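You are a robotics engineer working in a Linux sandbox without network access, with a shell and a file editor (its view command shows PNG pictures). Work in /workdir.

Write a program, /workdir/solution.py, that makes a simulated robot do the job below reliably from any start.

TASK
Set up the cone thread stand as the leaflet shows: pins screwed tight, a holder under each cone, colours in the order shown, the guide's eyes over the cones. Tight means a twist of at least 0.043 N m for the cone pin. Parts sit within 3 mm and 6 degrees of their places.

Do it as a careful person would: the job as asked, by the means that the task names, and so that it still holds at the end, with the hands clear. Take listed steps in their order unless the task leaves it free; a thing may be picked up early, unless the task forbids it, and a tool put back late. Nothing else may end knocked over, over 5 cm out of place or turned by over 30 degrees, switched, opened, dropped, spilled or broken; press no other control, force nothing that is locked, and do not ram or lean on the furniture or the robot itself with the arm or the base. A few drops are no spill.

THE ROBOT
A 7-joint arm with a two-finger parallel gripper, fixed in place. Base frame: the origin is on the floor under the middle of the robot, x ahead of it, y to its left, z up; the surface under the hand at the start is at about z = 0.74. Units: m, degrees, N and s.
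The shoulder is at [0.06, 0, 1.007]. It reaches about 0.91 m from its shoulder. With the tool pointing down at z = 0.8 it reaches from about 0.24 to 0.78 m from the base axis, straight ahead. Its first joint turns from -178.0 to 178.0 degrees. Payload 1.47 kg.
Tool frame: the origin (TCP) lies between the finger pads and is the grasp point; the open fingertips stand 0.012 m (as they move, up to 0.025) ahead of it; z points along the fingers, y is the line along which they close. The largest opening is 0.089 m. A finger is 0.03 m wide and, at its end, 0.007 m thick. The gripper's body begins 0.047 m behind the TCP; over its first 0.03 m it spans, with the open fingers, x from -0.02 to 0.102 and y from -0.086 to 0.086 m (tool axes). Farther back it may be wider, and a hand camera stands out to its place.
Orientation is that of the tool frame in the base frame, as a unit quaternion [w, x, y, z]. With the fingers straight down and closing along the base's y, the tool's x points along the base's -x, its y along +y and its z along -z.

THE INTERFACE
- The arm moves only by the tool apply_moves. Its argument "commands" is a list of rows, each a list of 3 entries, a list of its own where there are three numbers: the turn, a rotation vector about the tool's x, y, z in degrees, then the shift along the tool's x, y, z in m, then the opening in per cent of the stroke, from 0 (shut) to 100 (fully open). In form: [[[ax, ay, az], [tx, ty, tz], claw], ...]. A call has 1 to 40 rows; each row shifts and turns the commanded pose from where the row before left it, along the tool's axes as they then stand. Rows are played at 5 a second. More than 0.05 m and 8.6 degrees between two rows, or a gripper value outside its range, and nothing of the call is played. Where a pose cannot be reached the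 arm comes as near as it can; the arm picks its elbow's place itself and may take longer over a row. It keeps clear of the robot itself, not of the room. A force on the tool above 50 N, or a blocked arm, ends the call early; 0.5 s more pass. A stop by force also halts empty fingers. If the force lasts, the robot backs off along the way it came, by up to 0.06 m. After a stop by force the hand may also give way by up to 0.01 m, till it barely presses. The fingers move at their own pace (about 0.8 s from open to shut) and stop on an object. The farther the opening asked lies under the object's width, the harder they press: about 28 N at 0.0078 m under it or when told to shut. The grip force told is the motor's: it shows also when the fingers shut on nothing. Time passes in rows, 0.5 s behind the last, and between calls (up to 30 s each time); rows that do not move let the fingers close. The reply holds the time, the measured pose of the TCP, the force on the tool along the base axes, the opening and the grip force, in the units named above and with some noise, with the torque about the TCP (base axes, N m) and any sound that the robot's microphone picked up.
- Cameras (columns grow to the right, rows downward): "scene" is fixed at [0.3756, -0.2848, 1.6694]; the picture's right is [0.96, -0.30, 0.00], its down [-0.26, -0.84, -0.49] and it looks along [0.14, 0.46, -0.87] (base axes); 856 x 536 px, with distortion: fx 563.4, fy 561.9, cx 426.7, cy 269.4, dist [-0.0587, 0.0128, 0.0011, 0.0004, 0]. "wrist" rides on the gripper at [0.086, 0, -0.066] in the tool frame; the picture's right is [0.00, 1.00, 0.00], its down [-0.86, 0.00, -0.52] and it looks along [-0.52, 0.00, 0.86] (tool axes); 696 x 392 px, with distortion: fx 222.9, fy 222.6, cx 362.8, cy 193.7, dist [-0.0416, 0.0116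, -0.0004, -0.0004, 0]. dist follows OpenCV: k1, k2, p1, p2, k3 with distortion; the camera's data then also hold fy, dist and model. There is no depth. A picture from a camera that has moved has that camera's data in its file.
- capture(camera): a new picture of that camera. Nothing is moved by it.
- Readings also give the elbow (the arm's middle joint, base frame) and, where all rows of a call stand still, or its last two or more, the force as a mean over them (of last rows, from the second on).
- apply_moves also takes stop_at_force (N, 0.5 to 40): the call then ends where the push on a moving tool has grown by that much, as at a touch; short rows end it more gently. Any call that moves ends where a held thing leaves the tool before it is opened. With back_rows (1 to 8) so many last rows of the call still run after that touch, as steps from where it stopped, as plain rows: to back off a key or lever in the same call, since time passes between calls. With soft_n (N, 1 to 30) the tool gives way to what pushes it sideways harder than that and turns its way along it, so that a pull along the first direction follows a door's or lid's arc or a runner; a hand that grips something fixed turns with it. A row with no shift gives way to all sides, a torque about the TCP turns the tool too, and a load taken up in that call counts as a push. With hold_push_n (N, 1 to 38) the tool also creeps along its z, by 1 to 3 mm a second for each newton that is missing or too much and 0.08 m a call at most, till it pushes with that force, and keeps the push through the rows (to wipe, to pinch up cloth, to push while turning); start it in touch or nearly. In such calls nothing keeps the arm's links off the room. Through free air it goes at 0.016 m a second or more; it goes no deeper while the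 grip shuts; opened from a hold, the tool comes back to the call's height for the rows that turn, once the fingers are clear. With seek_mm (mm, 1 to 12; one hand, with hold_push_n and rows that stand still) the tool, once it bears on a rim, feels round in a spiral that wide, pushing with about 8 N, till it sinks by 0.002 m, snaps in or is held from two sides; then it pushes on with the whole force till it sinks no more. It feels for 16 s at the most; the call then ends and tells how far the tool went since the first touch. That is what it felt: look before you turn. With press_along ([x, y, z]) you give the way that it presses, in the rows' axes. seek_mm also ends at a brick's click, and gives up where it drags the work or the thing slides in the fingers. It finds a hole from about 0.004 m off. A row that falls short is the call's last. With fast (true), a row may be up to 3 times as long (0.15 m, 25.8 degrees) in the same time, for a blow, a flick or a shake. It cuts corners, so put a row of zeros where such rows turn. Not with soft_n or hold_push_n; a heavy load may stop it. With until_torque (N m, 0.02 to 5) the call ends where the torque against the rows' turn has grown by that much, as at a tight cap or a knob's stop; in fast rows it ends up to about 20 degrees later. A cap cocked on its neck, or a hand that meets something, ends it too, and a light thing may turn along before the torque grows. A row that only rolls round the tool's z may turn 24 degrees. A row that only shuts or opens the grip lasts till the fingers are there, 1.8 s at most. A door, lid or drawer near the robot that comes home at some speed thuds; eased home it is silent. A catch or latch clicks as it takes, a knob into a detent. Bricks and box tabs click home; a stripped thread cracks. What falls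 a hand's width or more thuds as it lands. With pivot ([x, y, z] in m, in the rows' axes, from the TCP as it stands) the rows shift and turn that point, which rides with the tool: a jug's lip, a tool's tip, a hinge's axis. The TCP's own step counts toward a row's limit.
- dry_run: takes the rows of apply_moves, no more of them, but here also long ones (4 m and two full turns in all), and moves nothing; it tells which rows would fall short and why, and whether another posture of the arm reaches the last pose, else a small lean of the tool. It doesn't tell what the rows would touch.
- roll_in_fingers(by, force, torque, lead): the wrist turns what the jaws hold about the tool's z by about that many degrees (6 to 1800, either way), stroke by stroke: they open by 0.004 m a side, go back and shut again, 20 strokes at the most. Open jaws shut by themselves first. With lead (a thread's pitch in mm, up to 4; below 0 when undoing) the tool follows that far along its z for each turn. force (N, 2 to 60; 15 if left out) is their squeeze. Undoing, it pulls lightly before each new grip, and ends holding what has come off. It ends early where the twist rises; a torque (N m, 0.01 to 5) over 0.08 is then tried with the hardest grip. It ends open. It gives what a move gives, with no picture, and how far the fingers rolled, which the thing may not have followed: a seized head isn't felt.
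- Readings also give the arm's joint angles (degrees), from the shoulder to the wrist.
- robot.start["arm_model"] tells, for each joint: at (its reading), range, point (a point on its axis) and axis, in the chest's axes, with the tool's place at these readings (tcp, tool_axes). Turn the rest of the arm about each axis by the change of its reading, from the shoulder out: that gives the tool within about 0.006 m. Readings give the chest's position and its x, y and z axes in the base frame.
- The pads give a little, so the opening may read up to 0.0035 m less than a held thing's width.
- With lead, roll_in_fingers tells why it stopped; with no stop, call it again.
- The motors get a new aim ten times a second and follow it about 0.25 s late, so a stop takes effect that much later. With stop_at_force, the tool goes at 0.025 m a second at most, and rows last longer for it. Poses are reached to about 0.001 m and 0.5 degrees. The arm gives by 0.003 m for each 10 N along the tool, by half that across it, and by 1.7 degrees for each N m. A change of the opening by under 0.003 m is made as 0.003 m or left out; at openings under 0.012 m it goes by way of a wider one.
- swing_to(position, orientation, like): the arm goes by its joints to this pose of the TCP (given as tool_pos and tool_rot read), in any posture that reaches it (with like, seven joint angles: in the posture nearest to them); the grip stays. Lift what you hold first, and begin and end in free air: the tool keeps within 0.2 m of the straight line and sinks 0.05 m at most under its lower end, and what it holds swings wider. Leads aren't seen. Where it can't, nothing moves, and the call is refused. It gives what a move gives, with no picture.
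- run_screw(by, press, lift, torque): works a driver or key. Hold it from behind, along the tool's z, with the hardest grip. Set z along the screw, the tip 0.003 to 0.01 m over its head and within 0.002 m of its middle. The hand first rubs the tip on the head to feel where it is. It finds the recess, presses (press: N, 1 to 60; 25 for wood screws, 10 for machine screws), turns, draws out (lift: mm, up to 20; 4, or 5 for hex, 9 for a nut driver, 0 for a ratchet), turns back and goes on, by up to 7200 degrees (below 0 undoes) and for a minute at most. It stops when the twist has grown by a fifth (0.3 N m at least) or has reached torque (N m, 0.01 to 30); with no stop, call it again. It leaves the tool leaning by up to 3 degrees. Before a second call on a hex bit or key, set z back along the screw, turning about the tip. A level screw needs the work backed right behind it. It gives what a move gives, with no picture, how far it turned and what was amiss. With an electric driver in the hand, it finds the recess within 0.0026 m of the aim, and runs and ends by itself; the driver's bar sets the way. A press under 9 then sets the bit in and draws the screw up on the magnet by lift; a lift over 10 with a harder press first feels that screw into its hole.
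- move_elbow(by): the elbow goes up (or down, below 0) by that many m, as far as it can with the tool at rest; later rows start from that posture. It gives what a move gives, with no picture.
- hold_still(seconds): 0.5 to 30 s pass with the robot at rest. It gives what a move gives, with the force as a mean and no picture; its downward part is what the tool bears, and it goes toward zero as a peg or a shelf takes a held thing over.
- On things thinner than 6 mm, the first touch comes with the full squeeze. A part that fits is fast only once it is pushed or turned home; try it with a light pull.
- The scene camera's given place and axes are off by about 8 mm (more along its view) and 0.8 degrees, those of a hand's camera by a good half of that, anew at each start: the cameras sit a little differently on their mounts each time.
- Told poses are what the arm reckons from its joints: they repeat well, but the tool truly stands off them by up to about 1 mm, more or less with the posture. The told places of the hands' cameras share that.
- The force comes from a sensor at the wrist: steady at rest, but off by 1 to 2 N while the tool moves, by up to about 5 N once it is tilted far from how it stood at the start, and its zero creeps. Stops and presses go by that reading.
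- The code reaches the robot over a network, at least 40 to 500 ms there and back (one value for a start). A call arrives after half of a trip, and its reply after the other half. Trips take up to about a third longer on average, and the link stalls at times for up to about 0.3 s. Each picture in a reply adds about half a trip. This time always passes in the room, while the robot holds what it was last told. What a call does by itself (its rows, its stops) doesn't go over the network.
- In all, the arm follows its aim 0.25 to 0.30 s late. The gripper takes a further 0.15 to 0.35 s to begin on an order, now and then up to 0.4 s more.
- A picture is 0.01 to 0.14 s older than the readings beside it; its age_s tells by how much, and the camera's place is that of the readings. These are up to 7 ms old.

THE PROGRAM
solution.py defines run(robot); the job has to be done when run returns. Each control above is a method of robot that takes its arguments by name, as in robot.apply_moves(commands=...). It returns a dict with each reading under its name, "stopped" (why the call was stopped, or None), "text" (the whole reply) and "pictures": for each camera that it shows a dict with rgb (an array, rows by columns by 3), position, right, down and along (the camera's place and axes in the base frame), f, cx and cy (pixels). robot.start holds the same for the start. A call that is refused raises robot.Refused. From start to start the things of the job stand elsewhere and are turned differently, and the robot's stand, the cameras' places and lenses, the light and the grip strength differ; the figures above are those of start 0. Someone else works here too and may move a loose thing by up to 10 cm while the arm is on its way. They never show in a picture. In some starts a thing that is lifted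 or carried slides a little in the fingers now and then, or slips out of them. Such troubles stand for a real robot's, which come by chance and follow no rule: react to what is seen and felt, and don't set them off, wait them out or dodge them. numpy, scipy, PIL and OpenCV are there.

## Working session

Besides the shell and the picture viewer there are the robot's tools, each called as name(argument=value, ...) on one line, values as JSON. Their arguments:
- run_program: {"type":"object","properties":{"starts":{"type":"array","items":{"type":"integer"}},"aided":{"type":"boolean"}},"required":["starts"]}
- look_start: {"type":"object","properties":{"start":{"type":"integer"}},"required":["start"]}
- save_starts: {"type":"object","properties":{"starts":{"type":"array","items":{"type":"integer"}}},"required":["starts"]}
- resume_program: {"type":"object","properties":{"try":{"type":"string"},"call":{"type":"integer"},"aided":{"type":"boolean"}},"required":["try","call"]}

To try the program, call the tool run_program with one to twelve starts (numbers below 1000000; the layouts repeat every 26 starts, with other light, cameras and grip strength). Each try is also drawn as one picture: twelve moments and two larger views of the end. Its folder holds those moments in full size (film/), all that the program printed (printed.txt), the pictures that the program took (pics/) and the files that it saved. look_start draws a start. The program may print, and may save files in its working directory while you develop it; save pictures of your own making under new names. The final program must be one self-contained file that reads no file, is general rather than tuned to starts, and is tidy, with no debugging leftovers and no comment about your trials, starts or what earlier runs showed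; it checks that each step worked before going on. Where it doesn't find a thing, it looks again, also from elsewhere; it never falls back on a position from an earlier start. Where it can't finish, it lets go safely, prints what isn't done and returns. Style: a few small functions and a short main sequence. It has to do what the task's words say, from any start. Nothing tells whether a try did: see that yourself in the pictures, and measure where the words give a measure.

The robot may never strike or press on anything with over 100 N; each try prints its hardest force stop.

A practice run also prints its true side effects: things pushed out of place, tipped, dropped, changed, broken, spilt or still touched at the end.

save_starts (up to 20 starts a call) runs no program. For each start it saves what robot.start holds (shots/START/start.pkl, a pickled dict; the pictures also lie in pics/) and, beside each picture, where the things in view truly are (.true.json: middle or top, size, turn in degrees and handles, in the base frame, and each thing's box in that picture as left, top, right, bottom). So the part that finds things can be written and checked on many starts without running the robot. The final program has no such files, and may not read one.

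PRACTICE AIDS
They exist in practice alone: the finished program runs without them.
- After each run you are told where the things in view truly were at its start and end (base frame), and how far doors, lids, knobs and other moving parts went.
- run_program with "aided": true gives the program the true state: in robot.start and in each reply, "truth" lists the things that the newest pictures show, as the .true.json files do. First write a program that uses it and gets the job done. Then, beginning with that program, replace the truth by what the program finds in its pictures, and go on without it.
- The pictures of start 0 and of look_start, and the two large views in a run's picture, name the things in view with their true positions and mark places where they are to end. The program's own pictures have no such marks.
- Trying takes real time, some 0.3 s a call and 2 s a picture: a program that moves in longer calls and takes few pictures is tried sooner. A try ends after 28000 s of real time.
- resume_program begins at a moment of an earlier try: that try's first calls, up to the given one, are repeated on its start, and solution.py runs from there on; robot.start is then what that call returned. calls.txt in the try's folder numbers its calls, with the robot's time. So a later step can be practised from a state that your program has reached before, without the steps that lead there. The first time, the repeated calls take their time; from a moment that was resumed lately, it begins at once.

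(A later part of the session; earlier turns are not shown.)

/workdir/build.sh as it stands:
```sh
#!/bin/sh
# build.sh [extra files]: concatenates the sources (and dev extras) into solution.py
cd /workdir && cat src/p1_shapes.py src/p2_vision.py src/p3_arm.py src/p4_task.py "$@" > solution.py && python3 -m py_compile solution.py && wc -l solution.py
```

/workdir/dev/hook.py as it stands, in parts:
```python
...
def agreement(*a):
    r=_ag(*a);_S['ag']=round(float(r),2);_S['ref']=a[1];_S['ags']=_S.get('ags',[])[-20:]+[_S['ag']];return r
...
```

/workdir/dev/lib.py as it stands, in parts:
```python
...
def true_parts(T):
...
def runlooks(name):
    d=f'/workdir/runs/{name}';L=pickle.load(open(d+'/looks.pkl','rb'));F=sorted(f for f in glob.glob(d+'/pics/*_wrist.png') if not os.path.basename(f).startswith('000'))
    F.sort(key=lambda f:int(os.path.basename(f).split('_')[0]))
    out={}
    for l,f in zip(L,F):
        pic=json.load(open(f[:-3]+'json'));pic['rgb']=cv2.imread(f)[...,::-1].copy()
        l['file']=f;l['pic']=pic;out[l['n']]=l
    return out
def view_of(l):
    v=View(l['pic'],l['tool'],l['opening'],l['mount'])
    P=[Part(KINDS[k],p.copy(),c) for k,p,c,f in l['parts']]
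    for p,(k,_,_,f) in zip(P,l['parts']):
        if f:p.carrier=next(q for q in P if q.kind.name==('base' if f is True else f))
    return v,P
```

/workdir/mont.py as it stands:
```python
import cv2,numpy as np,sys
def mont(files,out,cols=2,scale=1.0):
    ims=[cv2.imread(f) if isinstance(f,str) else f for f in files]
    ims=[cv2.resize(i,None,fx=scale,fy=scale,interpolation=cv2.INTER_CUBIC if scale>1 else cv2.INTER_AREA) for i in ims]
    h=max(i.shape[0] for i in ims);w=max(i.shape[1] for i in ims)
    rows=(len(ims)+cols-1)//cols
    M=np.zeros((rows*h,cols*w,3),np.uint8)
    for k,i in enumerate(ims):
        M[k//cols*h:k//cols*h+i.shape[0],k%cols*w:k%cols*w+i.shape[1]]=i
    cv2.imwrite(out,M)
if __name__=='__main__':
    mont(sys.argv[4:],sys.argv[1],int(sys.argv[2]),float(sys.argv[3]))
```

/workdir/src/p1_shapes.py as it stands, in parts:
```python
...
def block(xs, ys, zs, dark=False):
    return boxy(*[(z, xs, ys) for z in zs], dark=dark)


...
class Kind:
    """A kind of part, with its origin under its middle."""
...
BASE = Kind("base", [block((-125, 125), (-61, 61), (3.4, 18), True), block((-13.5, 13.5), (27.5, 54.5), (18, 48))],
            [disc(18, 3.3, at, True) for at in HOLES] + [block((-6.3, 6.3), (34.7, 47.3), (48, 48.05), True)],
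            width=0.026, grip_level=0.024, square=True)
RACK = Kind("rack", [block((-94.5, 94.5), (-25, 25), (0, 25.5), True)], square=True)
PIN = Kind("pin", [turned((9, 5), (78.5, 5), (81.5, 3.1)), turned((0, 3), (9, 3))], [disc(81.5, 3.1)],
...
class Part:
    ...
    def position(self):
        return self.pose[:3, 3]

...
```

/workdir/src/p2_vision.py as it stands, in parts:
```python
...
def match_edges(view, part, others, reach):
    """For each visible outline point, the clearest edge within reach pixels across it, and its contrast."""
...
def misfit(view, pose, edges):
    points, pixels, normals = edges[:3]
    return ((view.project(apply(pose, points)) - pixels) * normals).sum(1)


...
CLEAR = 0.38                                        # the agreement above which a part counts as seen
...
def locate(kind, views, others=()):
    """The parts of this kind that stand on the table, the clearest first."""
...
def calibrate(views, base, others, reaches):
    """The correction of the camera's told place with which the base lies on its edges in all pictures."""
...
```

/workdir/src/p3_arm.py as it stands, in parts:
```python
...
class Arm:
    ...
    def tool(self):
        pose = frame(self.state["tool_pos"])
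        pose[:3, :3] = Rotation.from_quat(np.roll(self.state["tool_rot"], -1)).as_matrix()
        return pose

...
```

```bash
cd /workdir && cat src/p4_task.py
```

```text
# ---------------------------------------------------------------- choosing grips

TILTS = (0, 15, 30, 45, 60, -15, -30)
RISE = 0.055                                        # how far over a grip the hand stops and looks
ROOM = 0.028                                        # how much wider than a part the fingers open
SEATS = {PIN: (15, 3), HOLDER: (18, 72), CONE: (22, 68), MAST: (18, 30), GUIDE: (178, 20)}  # foot's height, depth
THREAD = 0.006                                      # how far a pin is screwed down
TIGHT = 0.043                                       # N m


def grip_pose(part, turn, tilt):
    """The tool pose that takes a standing part, turned against it by turn."""
    lean = np.radians(tilt)
    level = part.kind.grip_level + PAD * np.cos(lean) + 0.015 * abs(np.sin(lean))
    tool = hand(part.position + UP * level, part.yaw + turn, tilt)
    return tool @ frame([0, 0, PAD - finger_reach(part.kind.width)])


def hover(kind):
    """How far over its seat a part is held to be looked at."""
    return (SEATS[kind][1] + 18) * MM


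def strain(tool, rise, opening, cloud):
    """How awkward it is to come straight down to the pose from rise above it; infinite where it can't be done."""
    spare = min(spare_reach(tool), spare_reach(shifted(tool, UP * rise)))
    if spare < 0.004:
        return np.inf
    cloud = cloud[norm(cloud[:, :2] - tool[:2, 3], axis=1) < 0.3]
    gap = 0.04
    for height in (0, 0.025, 0.05, 0.08, 0.12):
        pose = shifted(tool, UP * height)
        gap = min(gap, clearance(pose if height < rise else within_reach(pose), opening, cloud))
        if gap < 0.003:
            return np.inf
    return 0.012 / spare + 0.02 / gap + (posture(tool)[3] / 150) ** 2


def best_grip(part, goals, cloud):
    """The strain, turn and tilt with which the part is best taken and set down at one of goals.

    A square part may be taken a little askew, as the closing fingers turn it straight.
    """
    opening, placing = part.kind.width + ROOM, {}

    def setting_down(tool):
        key = round(heading_of(tool)) % 360, round(tilt_of(tool))
        if key not in placing:
            placing[key] = strain(tool, hover(part.kind), opening, cloud)
        return placing[key]

    best = np.inf, 0, 0
    skews = (0, -10, 10) if part.kind is GUIDE and not part.carrier else (0,)
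    for skew, tilt, turn in product(skews, TILTS, range(0, 360, 90 if part.kind.square else 15)):
        cost = (tilt / 25) ** 2 + 0.5 * (tilt < 0) + 0.3 * abs(skew)
        if cost + 1 < best[0]:
            cost += strain(grip_pose(part, turn + skew, tilt), RISE, opening, cloud)
        if cost + 1 < best[0]:
            cost += min(setting_down(grip_pose(replace(part, pose=goal), turn, tilt)) for goal in goals)
            best = min(best, (cost, turn + skew, tilt))
    return best


def best_stroke(pin, cloud):
    """The tilt, the first turn and the span of the widest stroke with which the hand can screw the pin."""
    turns, strokes = azimuth(pin.position) - pin.yaw + np.arange(140, -141, -10), []
    for tilt in (0, 8, 15, 22, 30):
        poses = [grip_pose(pin, turn, tilt) for turn in turns]
        free = [min(spare_reach(pose), clearance(pose, PIN.width + ROOM, cloud)) > 0.01 for pose in poses]
        for fits, run in groupby(zip(free, turns, poses), lambda entry: entry[0]):
            run = list(run)
            while fits and run and strain(run[0][2], RISE, PIN.width + ROOM, cloud) == np.inf:
                run.pop(0)
            if fits and len(run) > 3:
                strokes.append((tilt, run[0][1], run[0][1] - run[-1][1]))
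    if not strokes:
        raise Trouble("there is no room to turn the pin")
    return max(strokes, key=lambda stroke: stroke[2] * (1 if stroke[0] else 2) - 2 * stroke[0])


# ---------------------------------------------------------------- the bench

def overlook(around, radius=0.52):
    return hand([*(SHOULDER + radius * frame(yaw=around)[:3, 0])[:2], TABLE + 0.32], around, 28)


OVERLOOKS = [overlook(around, radius) for around in range(-45, 100, 18) for radius in (0.42, 0.6)]


class Bench:
    """The arm, and what it knows of the parts."""

    def __init__(self, robot):
        self.arm, self.mount = Arm(robot), np.eye(4)
        self.parts, self.base = [], None
        self.load = None                            # the part in the fingers, posed in the tool frame

    def others(self, *parts):
        return [part for part in self.parts if part not in parts]

    def cloud(self, *without):
        return np.vstack([np.zeros((1, 3))] + [part.cloud for part in self.others(*without)])

    def look(self):
        picture = self.arm.robot.capture(camera="wrist")["pictures"]["wrist"]
        return View(picture, self.arm.tool, self.arm.opening, self.mount)

    def travel(self, tool, opening=None):
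        arm = self.arm
        if opening:
            arm.claw = 100 * opening / STROKE
        way = [tool]
        if not close(arm.tool, tool, 0.012, 8):
            way = route(arm.tool, tool, max(arm.opening, opening or 0), self.cloud(), self.load)
        if arm.follow(way) or not close(arm.tool, tool, 0.008, 3):
            raise Trouble("the hand didn't get to its place")
        arm.raise_elbow()

    def survey(self):
        """Finds the base, works out from it how the camera sits, and then finds the other parts."""
        arm, views = self.arm, []
        arm.follow([shifted(arm.tool, UP * max(0.0, TABLE + 0.32 - arm.tool[2, 3]))])
        for around in sorted(range(-25, 90, 27), key=lambda around: around * np.sign(30 - azimuth(arm.tool[:3, 3]))):
            (self.travel if views else arm.swing)(overlook(around))
            views.append(self.look())
        self.base = next(iter(locate(BASE, views)), None)
        if not self.base:
            raise Trouble("the base wasn't found")
        above = within_reach(hand(self.base.position * [1, 1, 0] + UP * (TABLE + 0.245), 0))[:3, 3]
        for turn in (-135, -45, 45, 135):
            arm.follow(arc(arm.tool, hand(above, azimuth(above) + turn)))
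            views.append(self.look())
        calibrate(views[-4:], self.base, [], (20, 14, 10, 6, 4, 3))
        self.mount = calibrate(views, self.base, [], (4, 3, 2))
        self.parts = [self.base]
        for found in locate(FULL_RACK, views, self.parts)[:1]:
            rack = Part(RACK, found.pose)
            self.parts += [rack, Part(MAST, rack.spot(RACK_MAST, 4), carrier=rack)]
            self.parts += [Part(PIN, rack.spot(at, 4), carrier=rack) for at in RACK_PINS]
        for kind, count in ((CONE, 3), (HOLDER, 3), (GUIDE, 1)):
            self.parts += locate(kind, views, self.parts)[:count]
        self.mount = calibrate(views, self.base, self.others(self.base), (3, 2))

    def update(self, part, pose):
        """Takes the part's new pose; what stands in it goes with it."""
        for other in self.parts:
            if other.carrier is part:
                other.pose = pose @ inv(part.pose) @ other.pose
        part.pose = pose

    def confirm(self, part, view, slack=5):
        """Whether the picture shows the part, or what it stands in, about where it should be; takes its place."""
        part = part.carrier or part
        held = [replace(self.load, pose=view.tool @ self.load.pose)] if self.load else []
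        seen = sighted(view, part, self.others(part) + held, slack)
        if seen.score > CLEAR:
            self.update(part, seen.pose)
        return seen.score > CLEAR

    def search(self, part, view):
        """Looks for a part that isn't where it was thought to be: in the picture at hand, then from elsewhere."""
        part = part.carrier or part
        for tool in sorted(OVERLOOKS, key=lambda tool: norm(apply(tool, UP * 0.3) - part.position)) + [None]:
            for found in locate(FULL_RACK if part.kind is RACK else part.kind, [view]):
                if found.colour == part.colour and all(norm(found.position - other.position) > 0.025
                                                       for other in self.others(part) if not other.carrier):
                    return self.update(part, found.pose)
            if tool is not None:
                self.travel(tool, None if self.load else STROKE)
                view = self.look()
        raise Trouble(f"the {part.kind.name} wasn't found")

    def reach_round(self, part, choose):
        """Brings the open fingers down round the part, with the turn and tilt that choose() gives."""
        for _ in range(5):
            turn, tilt = choose()
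            self.travel(shifted(grip_pose(part, turn, tilt), UP * RISE), part.kind.width + ROOM)
            expected, view = part.pose, self.look()
            if not self.confirm(part, view):
                self.search(part, view)
            elif close(expected, part.pose, 0.01, 6):
                tool = grip_pose(part, turn, tilt)
                self.arm.follow([shifted(tool, UP * (RISE - 0.005))])
                if not self.arm.follow([tool], stop_at_force=8) and (part.carrier or self.confirm(part, self.look(), 2)):
                    if close(self.arm.tool, grip_pose(part, turn, tilt), 0.004, 4):
                        return turn
                self.arm.follow([shifted(tool, UP * RISE)])
        raise Trouble(f"the fingers didn't get round the {part.kind.name}")

    def take(self, part, goals):
        """Grips and lifts the part in a way in which it can be set down at one of goals()."""
        def choose():
            cost, turn, tilt = best_grip(part, goals(), self.cloud(part))
            if cost == np.inf:
                raise Trouble(f"there is no way to take the {part.kind.name}")
            return turn, tilt

        turn = self.reach_round(part, choose)
        self.arm.grip(0)
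        if abs(self.arm.opening - part.kind.width) > 0.004:
            self.let_go(part, part.pose)
            raise Trouble(f"the fingers missed the {part.kind.name}")
        if part.kind.square:
            part.pose = frame(part.position, heading_of(self.arm.tool) - 90 * round(turn / 90))
        self.load = replace(part, pose=inv(self.arm.tool) @ part.pose)
        self.load.pose[1, 3] = 0
        self.parts.remove(part)
        if self.arm.follow([shifted(self.arm.tool, UP * RISE)], step=0.015):
            raise Trouble(f"the {part.kind.name} didn't come up")

    def let_go(self, part, pose):
        """Opens the fingers and draws them off the part, which is then at the pose."""
        part.pose, self.parts, self.load = pose, self.others(part) + [part], None
        self.arm.grip(part.kind.width + ROOM)
        self.arm.follow([shifted(self.arm.tool, UP * RISE)])

    def check_load(self, view):
        """Takes from the picture how the part now sits in the fingers, where it may have slid or turned."""
        held = replace(self.load, pose=view.tool @ self.load.pose)
        pads = frame(apply(view.tool, UP * (finger_reach(view.opening) - PAD)), heading_of(view.tool))
        fits = [refine(view, held, (1, 1, 0, 0, 0, 0), self.parts, pads, reaches=(4, 3, 2, 2))]
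        for drop, pitch in product((0, 6, 12), (0, -6, 6)):
            slid = replace(held, pose=pads @ frame(-UP * drop * MM, 0, pitch) @ inv(pads) @ held.pose)
            fits.append(refine(view, slid, (3, 1, 4, 0, 4, 0), self.parts, pads))
        scores = [agreement(view, fit, self.parts) + 0.12 * (fit is fits[0]) for fit in fits]
        if max(scores) > CLEAR + 0.12:
            self.load.pose = inv(view.tool) @ fits[np.argmax(scores)].pose

    def aim(self, goals):
        """Holds the load over one of goals(); returns the tool pose that seats it there."""
        kind = self.load.kind
        for _ in range(5):
            tools = [goal @ inv(self.load.pose) for goal in goals()]
            costs = [strain(tool, hover(kind), kind.width + ROOM, self.cloud()) for tool in tools]
            best = int(np.argmin([cost - 0.3 * close(self.arm.tool, tool, 0.2, 7) for cost, tool in zip(costs, tools)]))
            if costs[best] == np.inf:
                raise Trouble(f"the {kind.name} can't be brought to its place")
            self.travel(shifted(tools[best], UP * hover(kind)))
            view = self.look()
            self.check_load(view)
            if not self.confirm(self.base, view):
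                self.search(self.base, view)
            elif close(goals()[best] @ inv(self.load.pose), tools[best], 0.005, 3):
                return goals()[best] @ inv(self.load.pose)
        raise Trouble(f"the {kind.name} couldn't be lined up")

    def lower(self, tool, start):
        """Lowers the load from start over the pose till it bears; returns how high over the pose the tool then is."""
        arm = self.arm
        arm.follow([shifted(arm.tool, UP * max(0.0, tool[2, 3] + start - arm.tool[2, 3])), shifted(tool, UP * start)], 0.015)
        if not arm.follow([shifted(tool, UP * (start - 0.003))], stop_at_force=4):
            arm.follow([shifted(tool, -UP * 0.005)], 0.003, stop_at_force=4)
        if arm.opening < self.load.kind.width - 0.006:
            raise Trouble(f"the {self.load.kind.name} slipped out")
        return arm.tool[2, 3] - tool[2, 3]

    def seat(self, tool):
        """Lowers the load into its seat by touch, trying round about where it bears too early."""
        arm, kind = self.arm, self.load.kind
        depth, start = SEATS[kind][1] * MM, hover(kind)
        if kind is PIN:                             # its hole is shallow, so the rim's height is felt first
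            beside = unit((SHOULDER - tool[:3, 3]) * [1, 1, 0]) * 0.006
            tool, start = shifted(tool, UP * (self.lower(shifted(tool, beside), start) - depth)), depth + 0.007
        for offset in [(0, 0, 0)] + ring(0.002, 0, 6):
            if self.lower(shifted(tool, offset), start) > min(depth / 2, 0.003):
                arm.play(arm.still(5), hold_push_n=8, seek_mm=2, press_along=(-UP @ arm.tool[:3, :3]).tolist())
            if arm.tool[2, 3] - tool[2, 3] < depth / 2:
                return
            start = arm.tool[2, 3] - tool[2, 3] + 0.007
        arm.follow([shifted(tool, UP * hover(kind))], 0.015)
        raise Trouble(f"the {kind.name} didn't go in")

    def inspect(self, part):
        """Whether a picture, from here or from one side, shows the part at its place on the base."""
        for turn in (None, -40, 40):
            if turn:
                above = part.position + UP * (part.kind.height + 0.06)
                self.travel(within_reach(hand(above, azimuth(above) + turn, 20)), STROKE)
            view = self.look()
            self.confirm(self.base, view)
            seen = refine(view, part, (0.7, 0.7, 3, 1, 1, 2 * part.kind.square), self.others(part))
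            if agreement(view, seen, self.others(part)) > CLEAR and close(seen.pose, part.pose, 0.004, 5):
                return True
        return False

    def fit(self, part, at, turns):
        """Takes a part and seats it at a place of the base, in one of the turns."""
        def goals():
            return [self.base.spot(at, SEATS[part.kind][0]) @ frame(yaw=turn) for turn in turns]

        for attempt in range(4):
            try:
                if not self.load:
                    self.take(part, goals)
                self.seat(self.aim(goals))
                self.let_go(part, goals()[0])
                part.carrier = self.base
                if part.kind is not PIN and not self.inspect(part):
                    raise Trouble(f"the {part.kind.name} isn't at its place")
                return
            except Trouble:
                if attempt == 3 or (self.load and self.arm.opening < 0.005):
                    raise

    def stroke(self, pin, angle, tilt, steps=1):
        """Grips the pin, turns it and goes back with the fingers open; returns the twist after each step."""
        arm, start, twists = self.arm, self.arm.tool, []
        idle = arm.twist(pin.position)
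        arm.grip(0)
        if abs(arm.opening - PIN.width) > 0.004:
            raise Trouble("the pin isn't between the fingers")
        for _ in range(steps):
            arm.wind(angle / steps, tilt)
            twists.append(arm.twist(pin.position))
        arm.grip(PIN.width + 0.014)
        idle = (idle + arm.twist(pin.position)) / 2
        arm.wind(-angle, tilt)
        return np.array(twists) - idle

    def screw(self, pin):
        """Runs the pin down its thread, then tightens it in short strokes till the fingers slip on it."""
        tilt, first, span = best_stroke(pin, self.cloud(pin))
        self.reach_round(pin, lambda: (first, tilt))
        start, left, firm = grip_pose(pin, first, tilt), 360 * THREAD / PITCH - 120, []
        while left > -900:
            if not close(self.arm.tool, start, 0.0015, 2):
                self.arm.follow([start])
            angle = min(span, max(left, 50))
            twists = self.stroke(pin, angle, tilt, 1 if left > 0 else 5)
            if left <= 0 and np.median(twists) > 0.6 * TIGHT:
                firm.append(max(twists))
            left -= angle
            if len(firm) > 1 and max(firm) > 1.2 * TIGHT:
                return self.let_go(pin, shifted(pin.pose, -UP * THREAD))
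        raise Trouble("the pin didn't get tight")

    def loose(self, kind, colour=""):
        for part in self.parts:
            if part.kind is kind and part.colour == colour and part.carrier is not self.base:
                return part
        if kind in (PIN, MAST):
            raise Trouble(f"no {kind.name} was found")
        part = Part(kind, frame([0.5, 0.2, TABLE]), colour)
        self.search(part, self.look())
        self.parts.append(part)
        return part

    def fit_guide(self, guide):
        """Where no grip serves to take the guide and set it on, it is first set on the mast another way round."""
        def effort(turn):
            parked = replace(guide, pose=goal @ frame(yaw=turn), carrier=self.base)
            return best_grip(guide, [parked.pose], cloud)[0] + (turn and 20 + best_grip(parked, [goal], cloud)[0])

        goal, cloud = self.base.spot(SOCKET, SEATS[GUIDE][0]), self.cloud(guide)
        turn = min((0, 90, 180, 270), key=effort)
        if turn:
            self.fit(guide, SOCKET, [turn])
        self.fit(guide, SOCKET, [0])


def run(robot):
    bench, any_way = Bench(robot), range(0, 360, 15)
    bench.survey()
    for at in HOLES:
        pin = bench.loose(PIN)
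        bench.fit(pin, at, any_way)
        bench.screw(pin)
    for at in HOLES:
        bench.fit(bench.loose(HOLDER), at, any_way)
    for at, colour in zip(HOLES, COLOURS):
        bench.fit(bench.loose(CONE, colour), at, any_way)
    bench.fit(bench.loose(MAST), SOCKET, (0, 90, 180, 270))
    bench.fit_guide(bench.loose(GUIDE))
```

```bash
cd /workdir && cat dev/lib.py dev/hook.py dev/a3.py dev/c3.py dev/truth.py; ls; ls runs* tries* 2>/dev/null | head -60
```

```text
import sys,pickle,json,time,os
sys.path.insert(0,'/workdir');sys.path.insert(0,'/workdir/dev')
for _f in ('p1_shapes','p2_vision','p3_arm','p4_task'):
    _p=f'/workdir/src/{_f}.py'
    if os.path.exists(_p): exec(compile(open(_p).read(),_p,'exec'))
from mont import mont
np.set_printoptions(precision=3,suppress=True,linewidth=200)
KN={'cone stand base':BASE,'cone holder':HOLDER,'thread cone':CONE,'square mast':MAST,'cone pin':PIN,'thread guide':GUIDE}
def tool_of(s):
    p=frame(s['tool_pos']);p[:3,:3]=Rotation.from_quat(np.roll(s['tool_rot'],-1)).as_matrix();return p
def true_parts(T):
    out=[]
    for t in T:
        if t['name'] in KN:
            p=frame([*t['centre'][:2],t['foot_top_z'][0]],t['yaw'])
            if t['name']=='thread guide':p=p@frame([0,.0265,0])
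            out.append(Part(KN[t['name']],p))
    m=[p for p in out if p.kind is MAST];pins=[p for p in out if p.kind is PIN]
    if m and pins and m[0].position[2]<.75:
        far=max(pins,key=lambda p:norm(p.position-m[0].position))
        out.append(Part(RACK,frame([*m[0].position[:2],TABLE],bearing(m[0].position-far.position))@frame([-.07,0,0])))
    return out
def dataset(s):
    log,T=pickle.load(open(f'/workdir/runs/011_start{s}/log.pkl','rb'))
    return [(tag,View(p,tool_of(st),st['grip_width'],np.eye(4))) for tag,p,st in log],true_parts(T)
def draw(v,parts,scale=2,hand=False,crop=None,edges=False):
    im=np.ascontiguousarray((np.clip(v.rgb*200,0,255)).astype(np.uint8)[...,::-1]);im=cv2.resize(im,None,fx=scale,fy=scale,interpolation=cv2.INTER_CUBIC)
    def dot(u,c):
        for x,y in (u+.5)*scale-.5:
            if 0<=x<im.shape[1]-1 and 0<=y<im.shape[0]-1: cv2.circle(im,(int(round(x)),int(round(y))),0 if scale<3 else 1,c,-1)
    for p in parts:
        o=[q for q in parts if q is not p]
        dot(outline(v,p,o)[1],(0,255,0))
        if edges:
            e=match_edges(v,p,o,3);dot(e[1][e[3]>.03],(0,0,255))
    if hand:
        for s in hand_solids(round(v.opening/MM))[:-2]:
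            dot(v.project(apply(v.tool,s.outline(apply(inv(v.tool),v.eye),.001)[0])),(255,0,255))
    if crop is not None:
        c,h=crop;c=(v.project(np.array(c))*scale).astype(int);h=int(h*scale)
        im=cv2.copyMakeBorder(im,h,h,h,h,0);c=np.clip(c,0,[im.shape[1]-2*h,im.shape[0]-2*h]);im=im[c[1]:c[1]+2*h,c[0]:c[0]+2*h]
    return im
KINDS={k.name:k for k in (BASE,RACK,PIN,HOLDER,CONE,MAST,GUIDE)}
def loadD():
    out=[]
    for d,P in pickle.load(open('/workdir/tmp/D.pkl','rb')):
        v=View.__new__(View);v.__dict__.update(d);v.tones={t:np.pad(f,1) for t,f in tone_maps(v.rgb).items()}
        out.append((v,[Part(KINDS[k],p) for k,p in P]))
    return out
import glob
def runlooks(name):
    d=f'/workdir/runs/{name}';L=pickle.load(open(d+'/looks.pkl','rb'));F=sorted(f for f in glob.glob(d+'/pics/*_wrist.png') if not os.path.basename(f).startswith('000'))
    F.sort(key=lambda f:int(os.path.basename(f).split('_')[0]))
    out={}
    for l,f in zip(L,F):
        pic=json.load(open(f[:-3]+'json'));pic['rgb']=cv2.imread(f)[...,::-1].copy()
        l['file']=f;l['pic']=pic;out[l['n']]=l
    return out
def view_of(l):
    v=View(l['pic'],l['tool'],l['opening'],l['mount'])
    P=[Part(KINDS[k],p.copy(),c) for k,p,c,f in l['parts']]
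    for p,(k,_,_,f) in zip(P,l['parts']):
        if f:p.carrier=next(q for q in P if q.kind.name==('base' if f is True else f))
    return v,P


# DEV HOOKS
import pickle as _pk, time as _tm, traceback as _tb
np.set_printoptions(precision=1,suppress=True,linewidth=250)
_L=open('log.txt','w');_looks=[];_S={'d':0,'b':None,'n':0}
def _log(*a):
    b=_S['b'];print(f"{b.arm.state['t'] if b else 0:6.1f} #{_S['n']}"+' '*_S['d'],*a,file=_L);_L.flush()
def _ps(p): return f"{p[:3,3]*1e3} h{heading_of(p):.1f} t{tilt_of(p):.1f}"
def _pt(p): return f"{p.colour}{p.kind.name}{p.position*1e3} y{p.yaw:.1f} up{np.degrees(np.arccos(np.clip(p.pose[2,2],-1,1))):.0f}"
def _f(a): return _pt(a) if isinstance(a,Part) else _ps(a) if isinstance(a,np.ndarray) and a.shape==(4,4) else a.name if isinstance(a,Kind) else f'{a:.3f}' if isinstance(a,float) else str(a) if isinstance(a,(int,str,tuple,bool,np.bool_)) else '.'
class _R:
    def __init__(s,r): s.r=r;s.start=r.start;s.Refused=r.Refused
    def __getattr__(s,n):
        def call(**k):
            a=getattr(s.r,n)(**k);_S['n']+=1
            if n=='capture':
                b=_S['b'];_looks.append(dict(n=_S['n'],tool=b.arm.tool,opening=b.arm.opening,mount=b.mount,truth=a.get('truth'),load=b.load and (b.load.kind.name,b.load.pose.copy()),parts=[(p.kind.name,p.pose.copy(),p.colour,p.carrier and p.carrier.kind.name) for p in b.parts]))
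                _pk.dump(_looks,open('looks.pkl','wb'))
            elif 'tool_pos' in a:
                p=frame(a['tool_pos']);p[:3,:3]=Rotation.from_quat(np.roll(a['tool_rot'],-1)).as_matrix()
                o={q:v for q,v in k.items() if q in('stop_at_force','seek_mm','until_torque','by','soft_n')}
                ex={q:v for q,v in a.items() if q not in s.start and q not in('pictures','truth','text') and 'mean' not in q and 'joints allow' not in q}
                _log('  .',n[:5],len(k.get('commands',[])),o or '',_ps(p),'F',np.array(a['ft_force']),f"M{a['moment'][2]:.3f} w{a['grip_width']*1e3:.1f} g{a['finger_force']:.0f} J3 {a['joint angles'][2]:.0f} J7 {a['joint angles'][6]:.0f}",a['stopped'] or '',ex or '')
            return a
        return call
def _wrap(owner,name):
    f=owner[name] if isinstance(owner,dict) else getattr(owner,name)
    def g(*a,**k):
        if name=='search':_S.setdefault('tr',[]).append((_S['n'],'search '+a[1].kind.name))
        _log(name,*[_f(x) for x in a if not isinstance(x,(Bench,View))]);_S['d']+=1;t=_tm.process_time()
        try:
            l0=_S['b'].load and _S['b'].load.pose.copy()
            r=f(*a,**k)
            if name in('check_load',):
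                b=_S['b'];w=b.arm.tool@b.load.pose;w0=b.arm.tool@l0
                _log('-> load moved',(w[:3,3]-w0[:3,3])*1e3,f'lean {np.degrees(np.arccos(min(1,w[2,2]))):.1f} y{b.load.position[1]*1e3:.1f}',_S['ags'][-10:],[(t['centre'],t['foot_top_z'],t['tilt']) for t in _looks[-1]['truth'] or [] if norm(np.array(t['centre'][:2])-w[:2,3])<.04 and b.load.kind.name in t['name'].split()[-1] and abs(t['foot_top_z'][0]-w[2,3])<.03],'est',w[:3,3]*1e3)
            elif name=='stroke':_log('->',(r*100).round())
            elif name=='lower':_log(f'-> {r*1e3:.1f}')
            elif name=='survey':_log('-> mount',_S['b'].mount[:3,3]*1e3,*[_pt(p)+f' s{p.score:.1f}\n' for p in _S['b'].parts])
            elif name=='inspect':_log('->',r,_S['ag'],_pt(_S['ref']))
            elif name=='confirm':_log('->',r,_pt(a[1].carrier or a[1]),_S.get('ag'))
            elif r is not None:_log('->',_f(r) if not isinstance(r,(list,tuple)) else [_f(x) for x in r][:4],f'cpu{_tm.process_time()-t:.1f}')
            return r
        except Trouble as e:
            if not getattr(e,'shown',0):_log('!! TROUBLE',e);e.shown=1;_S.setdefault('tr',[]).append((_S['n'],str(e)))
            raise
        finally:_S['d']-=1
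    owner.__setitem__(name,g) if isinstance(owner,dict) else setattr(owner,name,g)
for _n in list(vars(Bench)):
    if _n[0]!='_' and callable(getattr(Bench,_n)) and _n not in('others','cloud','look','loose','update','travel','held'):_wrap(Bench,_n)
for _n in('best_grip','best_stroke'):_wrap(globals(),_n)
_ag=agreement
def agreement(*a):
    r=_ag(*a);_S['ag']=round(float(r),2);_S['ref']=a[1];_S['ags']=_S.get('ags',[])[-20:]+[_S['ag']];return r
_init=Bench.__init__
def _i(s,r): _init(s,r);_S['b']=s
Bench.__init__=_i
_run=run
def run(robot):
    t=_tm.process_time()
    try:_run(_R(robot))
    except Exception as e:
        _log(_tb.format_exc() if not isinstance(e,Trouble) else 'END '+repr(e));print('EXC',repr(e)[:100]);robot.hold_still(seconds=2);robot.capture(camera='scene');_S['b'].look()
    print('cpu',round(_tm.process_time()-t),'troubles',_S.get('tr',[]))
exec(open('/workdir/dev/lib.py').read())
ims=[]
L=runlooks('013_start5')
for n in (22,190):
    v,P=view_of(L[n]);r=[p for p in P if p.kind is RACK][0];T=[p for p in true_parts(L[ns0:=22]['truth']) if p.kind is RACK][0]
    ims.append(draw(v,[T],2)[100:700,200:1300])
cv2.imwrite('tmp/a.png',np.vstack(ims))
exec(open('/workdir/dev/lib.py').read())
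np.set_printoptions(precision=2,suppress=True,linewidth=200)
for s in sys.argv[1:]:
    L=runlooks('013_start'+s);ns=sorted(L);VP=[view_of(L[n]) for n in ns]
    views=[v for v,_ in VP[:9]];base=locate(BASE,views[:5])[0];t=time.time()
    calibrate(views[-4:],base,[],(20,14,10,6,4,3));m=calibrate(views,base,[],(4,3,2));m=calibrate(views,base,VP[9][1][1:],(3,2))
    print('start',s,m[:3,3]*1e3,np.degrees(Rotation.from_matrix(m[:3,:3]).as_rotvec()),round(time.time()-t,1))
    for n,(v,Q) in list(zip(ns,VP))[9:]:
        v.mount=m;l=L[n]
        rack=[p for p in Q if p.kind is RACK][0]
        if norm(v.tool[:2,3]-rack.position[:2])<.1:
            r=sighted(v,rack,[p for p in Q if p is not rack]);T=[p for p in true_parts(l['truth']) if p.kind in(PIN,MAST)]
            tp=min(T,key=lambda p:norm(p.position[:2]-v.tool[:2,3]))
            e=min([r.spot(at,4)[:3,3]-tp.position for at in RACK_PINS+[RACK_MAST]],key=norm)
            q=min([p for p in Q if p.kind is tp.kind],key=lambda p:norm(p.position-tp.position));q2=sighted(v,q,[p for p in Q if p is not q],2)
            print('  ',n,tp.kind.name,f'rack {r.score:.2f} seen {r.seen:.2f}',e[:2]*1e3,'self',(q2.position-tp.position)[:2]*1e3,f'{q2.score:.2f}')
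        if l['load']:
            class A:pass
            b=Bench.__new__(Bench);b.parts=Q;b.load=Part(KINDS[l['load'][0]],l['load'][1].copy());l0=b.load.pose.copy();t=time.time()
            ags=[];_a=agreement
            def agreement(*a):
                r=_a(*a);ags.append(round(float(r),2));return r
            b.check_load(v);agreement=_a
            print('  ',n,'load',b.load.kind.name,(b.load.pose-l0)[:3,3]*1e3,ags,round(time.time()-t,1))
import json,pickle,numpy as np
def truth(s):
    T={}
    for c in('scene','wrist'):
        for t in json.load(open(f'/workdir/shots/{s}/pics/000_{c}.true.json'))['things']:
            T[(t['name'],tuple(t['centre']))]=t
    out={}
    for k in sorted(T): out.setdefault(k[0],[]).append(T[k])
    return out
def loc(t,x,y):
    a=np.radians(t['yaw']);return np.array(t['centre'][:2])+[x*np.cos(a)-y*np.sin(a),x*np.sin(a)+y*np.cos(a)]
__pycache__
build.sh
dev
lg.sh
mont.py
pics
runs
shots
solution.py
src
start0
tmp
runs:
002_start1
004_start0
005_start0
006_start0
007_start0
008_start0
009_start0
010_start0
011_start1
011_start14
011_start2
011_start21
011_start3
011_start9
012_start0
012_start6
013_start1
013_start10
013_start2
013_start4
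013_start5
013_start6
013_start7
013_start9
014_start7
015_start7
016_start10
017_start21
```

```bash
cd /workdir && sed -i 's/L\[ns0:=22\]/L[22]/' dev/a3.py && OMP_NUM_THREADS=1 python3 dev/a3.py; ls runs/017_start21; cat runs/017_start21/printed.txt | head
```

```text
picscat: runs/017_start21/printed.txt: No such file or directory
```

View /workdir/tmp/a.png

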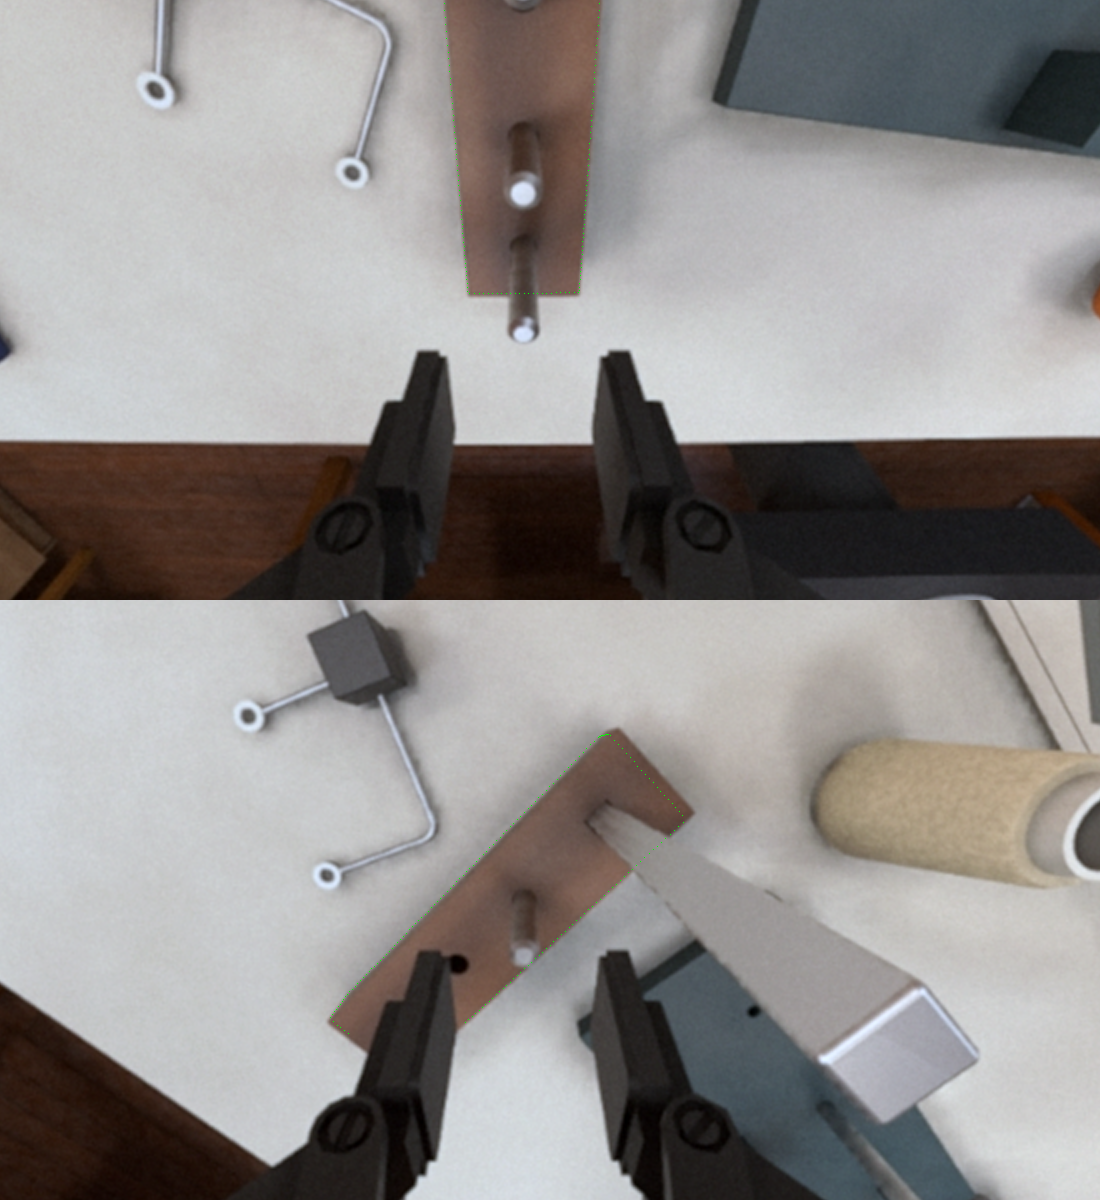

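```bash
cd /workdir && cat > dev/c5.py <<'E'
exec(open('/workdir/dev/lib.py').read())
from scipy.optimize import least_squares
np.set_printoptions(precision=2,suppress=True,linewidth=200)
for s in sys.argv[1:]:
    L=runlooks('013_start'+s);ns=sorted(L);VP=[view_of(L[n]) for n in ns]
    views=[v for v,_ in VP[:9]];base=locate(BASE,views[:5])[0]
    calibrate(views[-4:],base,[],(20,14,10,6,4,3));m=calibrate(views,base,[],(4,3,2));m=calibrate(views,base,VP[9][1][1:],(3,2))
    T=[p for l in L.values() for p in true_parts(l['truth']) if p.kind is RACK][0]
    rack=Part(Kind('rack',[block((-95,100),(-25,25),(0,25.5),True)]),T.pose)
    E=[]
    for n,(v,Q) in list(zip(ns,VP)):
        v.mount=m
        if norm(v.tool[:2,3]-T.position[:2])<.2:
            E.append((v,match_edges(v,rack,[p for p in Q if p.kind is not RACK],3)))
    def res(x):
        out=[]
        for v,(p,px,nn,c,d) in E:
            q=p.copy()*1e3
            q[:,0]=x[0]+(q[:,0]+95)/195*(x[1]-x[0]);q[:,1]=x[2]+(q[:,1]+25)/50*(x[3]-x[2]);q[:,2]*=x[4]/25.5
            out.append((misfit(v,rack.pose,(q/1e3,px,nn)))[c>.08])
        return np.concatenate(out)
    r=least_squares(res,[-95,100,-25,25,25.5],loss='cauchy',f_scale=.3);print(s,r.x,len(r.fun),np.median(abs(r.fun)))
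E
OMP_NUM_THREADS=1 python3 dev/c5.py 1 5 9 10 2 4
```

```text
1 [-95.85  98.3  -24.59  25.    27.34] 2979 0.3341735286498453
5 [-95.61  98.8  -25.38  24.36  27.06] 1632 0.28653800294405074
9 [-93.49 100.67 -24.68  25.1   27.44] 1807 0.25579040378105533
10 [-94.24  99.96 -23.85  25.32  27.36] 4208 0.2647640646252608
2 [-94.55  99.96 -23.5   24.91  27.29] 1778 0.26243826812891535
4 [-94.31 100.15 -24.8   24.64  27.07] 1169 0.2599133371948071
```

```bash
cd /workdir && sed -i 's/block((-94.5, 94.5), (-25, 25), (0, 25.5), True)/block((-95, 100), (-25, 25), (0, 27.5), True)/' src/p1_shapes.py && OMP_NUM_THREADS=1 python3 dev/c3.py 1 5 9 10 2 4 | grep -v load
```

```text
start 1 [ -2.37   4.43 -10.1 ] [ 0.14  0.22 -0.53] 0.3
   22 pin rack 0.98 seen 0.83 [-1.2   0.36] self [-2.03  0.62] 0.54
   25 pin rack 0.97 seen 0.70 [-1.41  0.1 ] self [-2.58  0.02] 0.83
   189 pin rack 0.92 seen 0.78 [-1.42  0.24] self [-2.25 -0.32] 0.61
   192 pin rack 0.92 seen 0.63 [-1.83  0.13] self [-1.94 -0.24] 0.73
   260 pin rack 0.96 seen 0.71 [-1.92 -0.13] self [-1.6  -0.68] 0.86
   263 pin rack 0.97 seen 0.51 [-2.02 -0.29] self [-1.93 -0.43] 0.79
   472 mast rack 0.83 seen 0.95 [-0.67  0.47] self [-3.58  0.29] 0.75
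   475 mast rack 0.93 seen 0.86 [1.23 0.57] self [-2.87  0.39] 0.75
start 5 [0.09 0.28 1.11] [-0.28  0.42 -0.03] 0.3
   22 pin rack 0.97 seen 0.65 [-0.32 -0.34] self [-1.17 -0.21] 0.52
   25 pin rack 0.98 seen 0.55 [-0.28 -0.5 ] self [-1.9  -0.46] 0.80
   101 pin rack 0.99 seen 0.77 [-0.86 -0.28] self [-1.11 -0.67] 0.56
   104 pin rack 0.99 seen 0.58 [-0.88 -0.55] self [-1.38 -0.85] 0.77
   190 pin rack 0.97 seen 0.71 [-1.2  -0.86] self [-1.29 -1.  ] 0.53
   193 pin rack 0.98 seen 0.51 [-1.31 -0.99] self [-1.46 -1.31] 0.68
start 9 [-2.06 -4.99 -3.37] [-0.22  0.24 -0.51] 0.3
   22 pin rack 0.61 seen 0.70 [ 0.85 -0.01] self [0.13 0.14] 0.53
   25 pin rack 0.49 seen 0.58 [1.13 0.22] self [-0.35  0.33] 0.77
   91 pin rack 0.79 seen 0.76 [0.66 0.16] self [0.36 0.11] 0.80
   94 pin rack 0.73 seen 0.63 [0.56 0.07] self [ 0.25 -0.05] 0.78
   98 pin rack 0.63 seen 0.46 [ 5.48 67.75] self [80.26 -5.12] 0.83
   104 pin rack 0.62 seen 0.47 [ 7.25 67.66] self [ 0.73 -0.43] 0.84
start 10 [0.94 1.95 7.74] [ 0.03  0.52 -0.49] 0.3
   22 pin rack 0.70 seen 0.64 [1.13 0.63] self [0.36 0.74] 0.66
   25 pin rack 0.68 seen 0.54 [0.85 0.53] self [-0.4   0.71] 0.71
   29 pin rack 0.75 seen 0.77 [-8.36 79.3 ] self [-8.37 79.93] 0.84
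   36 pin rack 0.90 seen 0.71 [-7.24 80.25] self [0.04 0.5 ] 0.88
   39 pin rack 0.91 seen 0.59 [-6.19 80.77] self [1.11 1.  ] 0.53
   42 pin rack 0.77 seen 0.52 [-6.09 80.22] self [0.93 0.72] 0.72
   101 pin rack 0.64 seen 0.91 [-5.81 80.07] self [ 0.15 -0.01] 0.68
   103 pin rack 0.70 seen 0.78 [-0.08  0.79] self [-0.01  0.67] 0.81
   106 pin rack 0.73 seen 0.56 [2.11 0.41] self [0.19 0.32] 0.83
   393 pin rack 0.72 seen 0.69 [0.03 0.19] self [0.19 0.15] 0.73
   396 pin rack 0.79 seen 0.50 [-0.19 -0.09] self [ 0.01 -0.28] 0.75
   464 pin rack 0.78 seen 0.94 [-5.94 79.81] self [3.05 0.48] 0.00
   470 pin rack 0.72 seen 0.91 [-4.91 79.67] self [-2.05 -2.27] 0.54
   511 pin rack 0.89 seen 0.86 [-7.23 80.17] self [1.48 0.3 ] 0.02
   517 pin rack 0.89 seen 0.88 [-7.43 80.5 ] self [-0.25  0.82] 0.00
   549 mast rack 0.74 seen 0.91 [0.16 0.8 ] self [-0.08  0.79] 0.78
   552 mast rack 0.76 seen 0.69 [0.16 0.65] self [-0.66  0.48] 0.79
start 2 [ 0.55 -1.71 -9.73] [ 0.36  0.02 -0.21] 0.3
   23 pin rack 0.94 seen 0.73 [0.07 0.59] self [-0.58  0.12] 0.56
   26 pin rack 0.98 seen 0.61 [0.15 0.53] self [-1.22 -0.75] 0.76
   197 pin rack 0.97 seen 0.79 [-0.26 -0.12] self [-0.6  -0.75] 0.56
   200 pin rack 0.98 seen 0.66 [-0.16 -0.3 ] self [-0.74 -1.61] 0.67
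   318 pin rack 0.97 seen 0.72 [-0.56 -0.77] self [-1.22  4.92] 0.38
start 4 [ 4.91 -2.3  -5.7 ] [ 0.88  0.47 -0.24] 0.3
   22 pin rack 0.84 seen 0.72 [ 0.87 -0.24] self [-0.57 -0.06] 0.67
   25 pin rack 0.87 seen 0.53 [ 0.75 -0.5 ] self [-0.85 -0.31] 0.75
```

```bash
cd /workdir && OMP_NUM_THREADS=1 python3 dev/c3.py 1 5 9 10 2 4 7 6 | grep load | cut -c1-150
```

```text
   29 load pin [-1.02 -0.67 -0.28] [0.67, 0.67, 0.54, 0.67, 0.6, 0.53, 0.58, 0.4, 0.42, 0.63] 0.2
   196 load pin [-0.79 -0.54  0.  ] [0.77, 0.74, 0.52, 0.74, 0.59, 0.44, 0.61, 0.58, 0.42, 0.49] 0.2
   267 load pin [-0.79 -0.02 -0.21] [0.68, 0.61, 0.42, 0.68, 0.5, 0.41, 0.52, 0.53, 0.36, 0.67] 0.2
   386 load holder [-0.86  0.32 -0.22] [0.82, 0.83, 0.82, 0.82, 0.82, 0.82, 0.83, 0.22, 0.11, 0.22] 0.3
   402 load holder [-0.76 -0.5  -0.2 ] [0.83, 0.83, 0.84, 0.83, 0.84, 0.84, 0.84, 0.12, 0.0, 0.0] 0.3
   418 load holder [-0.73 -0.22 -0.2 ] [0.83, 0.82, 0.83, 0.83, 0.83, 0.83, 0.83, 0.0, 0.11, 0.0] 0.3
   434 load cone [-0.65 -0.23 -0.18] [0.91, 0.91, 0.9, 0.9, 0.91, 0.91, 0.9, 0.34, 0.51, 0.35] 0.3
   449 load cone [-1.39  0.33 -0.01] [0.87, 0.87, 0.86, 0.86, 0.87, 0.87, 0.87, 0.32, 0.31, 0.33] 0.3
   464 load cone [-0.86  0.07  0.  ] [0.92, 0.93, 0.92, 0.93, 0.93, 0.93, 0.93, 0.33, 0.15, 0.33] 0.3
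   479 load mast [-0.24  1.26 -0.14] [0.74, 0.66, 0.27, 0.73, 0.67, 0.29, 0.71, 0.66, 0.1, 0.58] 0.3
   494 load guide [-1.58 -0.67 -0.42] [0.68, 0.57, 0.49, 0.57, 0.57, 0.18, 0.48, 0.0, 0.16, 0.49] 0.6
   29 load pin [-0.54  0.91  0.  ] [0.62, 0.61, 0.64, 0.5, 0.47, 0.33, 0.45, 0.38, 0.18, 0.4] 0.2
   108 load pin [-0.54  0.64 -0.  ] [0.65, 0.69, 0.65, 0.51, 0.58, 0.43, 0.53, 0.51, 0.43, 0.51] 0.2
   197 load pin [-0.38  0.45 -0.1 ] [0.62, 0.62, 0.24, 0.54, 0.55, 0.42, 0.44, 0.37, 0.29, 0.41] 0.2
   30 load pin [-0.86  0.33 -0.23] [0.59, 0.52, 0.57, 0.38, 0.22, 0.32, 0.27, 0.36, 0.32, 0.26] 0.2
   98 load pin [-1.27  0.95  0.01] [0.79, 0.82, 0.8, 0.79, 0.62, 0.44, 0.66, 0.28, 0.38, 0.57] 0.2
   29 load pin [-0.65 -1.07 -0.01] [0.75, 0.62, 0.6, 0.76, 0.6, 0.4, 0.6, 0.39, 0.37, 0.59] 0.2
   111 load pin [-1.37 -0.79 -0.01] [0.75, 0.75, 0.72, 0.77, 0.54, 0.35, 0.54, 0.57, 0.25, 0.59] 0.2
   400 load pin [-0.41 -0.69 -0.11] [0.77, 0.76, 0.72, 0.75, 0.55, 0.42, 0.53, 0.6, 0.31, 0.6] 0.2
   464 load holder [-0.49 -0.55 -0.13] [0.8, 0.84, 0.83, 0.84, 0.84, 0.84, 0.84, 0.0, 0.0, 0.0] 0.4
   480 load holder [-0.16 -0.82 -0.04] [0.81, 0.82, 0.82, 0.82, 0.82, 0.81, 0.82, 0.0, 0.0, 0.0] 0.4
   496 load holder [-1.   -1.08 -0.27] [0.85, 0.87, 0.87, 0.87, 0.87, 0.41, 0.16, 0.17, 0.16, 0.0] 0.4
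   511 load cone [-0.91 -0.82 -0.24] [0.86, 0.86, 0.84, 0.85, 0.86, 0.81, 0.86, 0.19, 0.21, 0.33] 0.4
   526 load cone [ 0.45 -0.63  0.  ] [0.9, 0.89, 0.9, 0.89, 0.89, 0.89, 0.73, 0.08, 0.31, 0.24] 0.4
   541 load cone [-0.08 -0.5   0.  ] [0.91, 0.89, 0.89, 0.89, 0.89, 0.9, 0.46, 0.3, 0.28, 0.31] 0.4
   556 load mast [-0.41 -0.74 -0.12] [0.92, 0.93, 0.54, 0.92, 0.88, 0.55, 0.88, 0.88, 0.52, 0.88] 0.3
   571 load guide [-0.98 -0.9  -0.56] [0.44, 0.44, 0.44, 0.28, 0.38, 0.41, 0.48, 0.34, 0.3, 0.11] 0.5
   573 load guide [-1.14 -0.62 -0.66] [0.43, 0.47, 0.48, 0.32, 0.4, 0.44, 0.48, 0.4, 0.41, 0.27] 0.5
   584 load guide [-0.48  0.23 -0.29] [0.51, 0.54, 0.44, 0.56, 0.34, 0.35, 0.34, 0.34, 0.36, 0.34] 0.5
   595 load guide [-0.28  0.46 -0.18] [0.49, 0.48, 0.47, 0.28, 0.43, 0.39, 0.32, 0.4, 0.38, 0.43] 0.5
   30 load pin [-1.45 -0.66  0.  ] [0.55, 0.52, 0.42, 0.52, 0.35, 0.27, 0.29, 0.26, 0.16, 0.3] 0.2
   204 load pin [-1.97 -0.89  0.  ] [0.57, 0.6, 0.49, 0.54, 0.43, 0.41, 0.5, 0.36, 0.41, 0.36] 0.2
   206 load pin [-11.74   1.1   12.46] [0.48, 0.39, 0.38, 0.57, 0.5, 0.45, 0.6, 0.42, 0.42, 0.62] 0.2
   208 load pin [-1.81 -0.59 -0.01] [0.53, 0.44, 0.5, 0.44, 0.55, 0.49, 0.54, 0.41, 0.23, 0.56] 0.2
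   29 load pin [-1.76  0.63  0.  ] [0.65, 0.67, 0.7, 0.68, 0.56, 0.46, 0.56, 0.42, 0.35, 0.58] 0.2
   29 load pin [-1.68  0.68 -0.01] [0.67, 0.66, 0.69, 0.57, 0.43, 0.32, 0.55, 0.25, 0.22, 0.47] 0.2
   30 load pin [-1.7   1.85  0.01] [0.68, 0.77, 0.72, 0.62, 0.69, 0.52, 0.63, 0.41, 0.44, 0.6] 0.2
```

```bash
cd /workdir && python3 - <<'E'
import re
p='src/p4_task.py';s=open(p).read()
s=s.replace("scores = [agreement(view, fit, self.parts) + 0.12 * (fit is fits[0]) for fit in fits]\n        if max(scores) > CLEAR + 0.12:","scores = [agreement(view, fit, self.parts) + 0.2 * (fit is fits[0]) for fit in fits]\n        if max(scores) > CLEAR + 0.2:")
open(p,'w').write(s)
E
./build.sh dev/hook.py
```

```text
1101 solution.py
```

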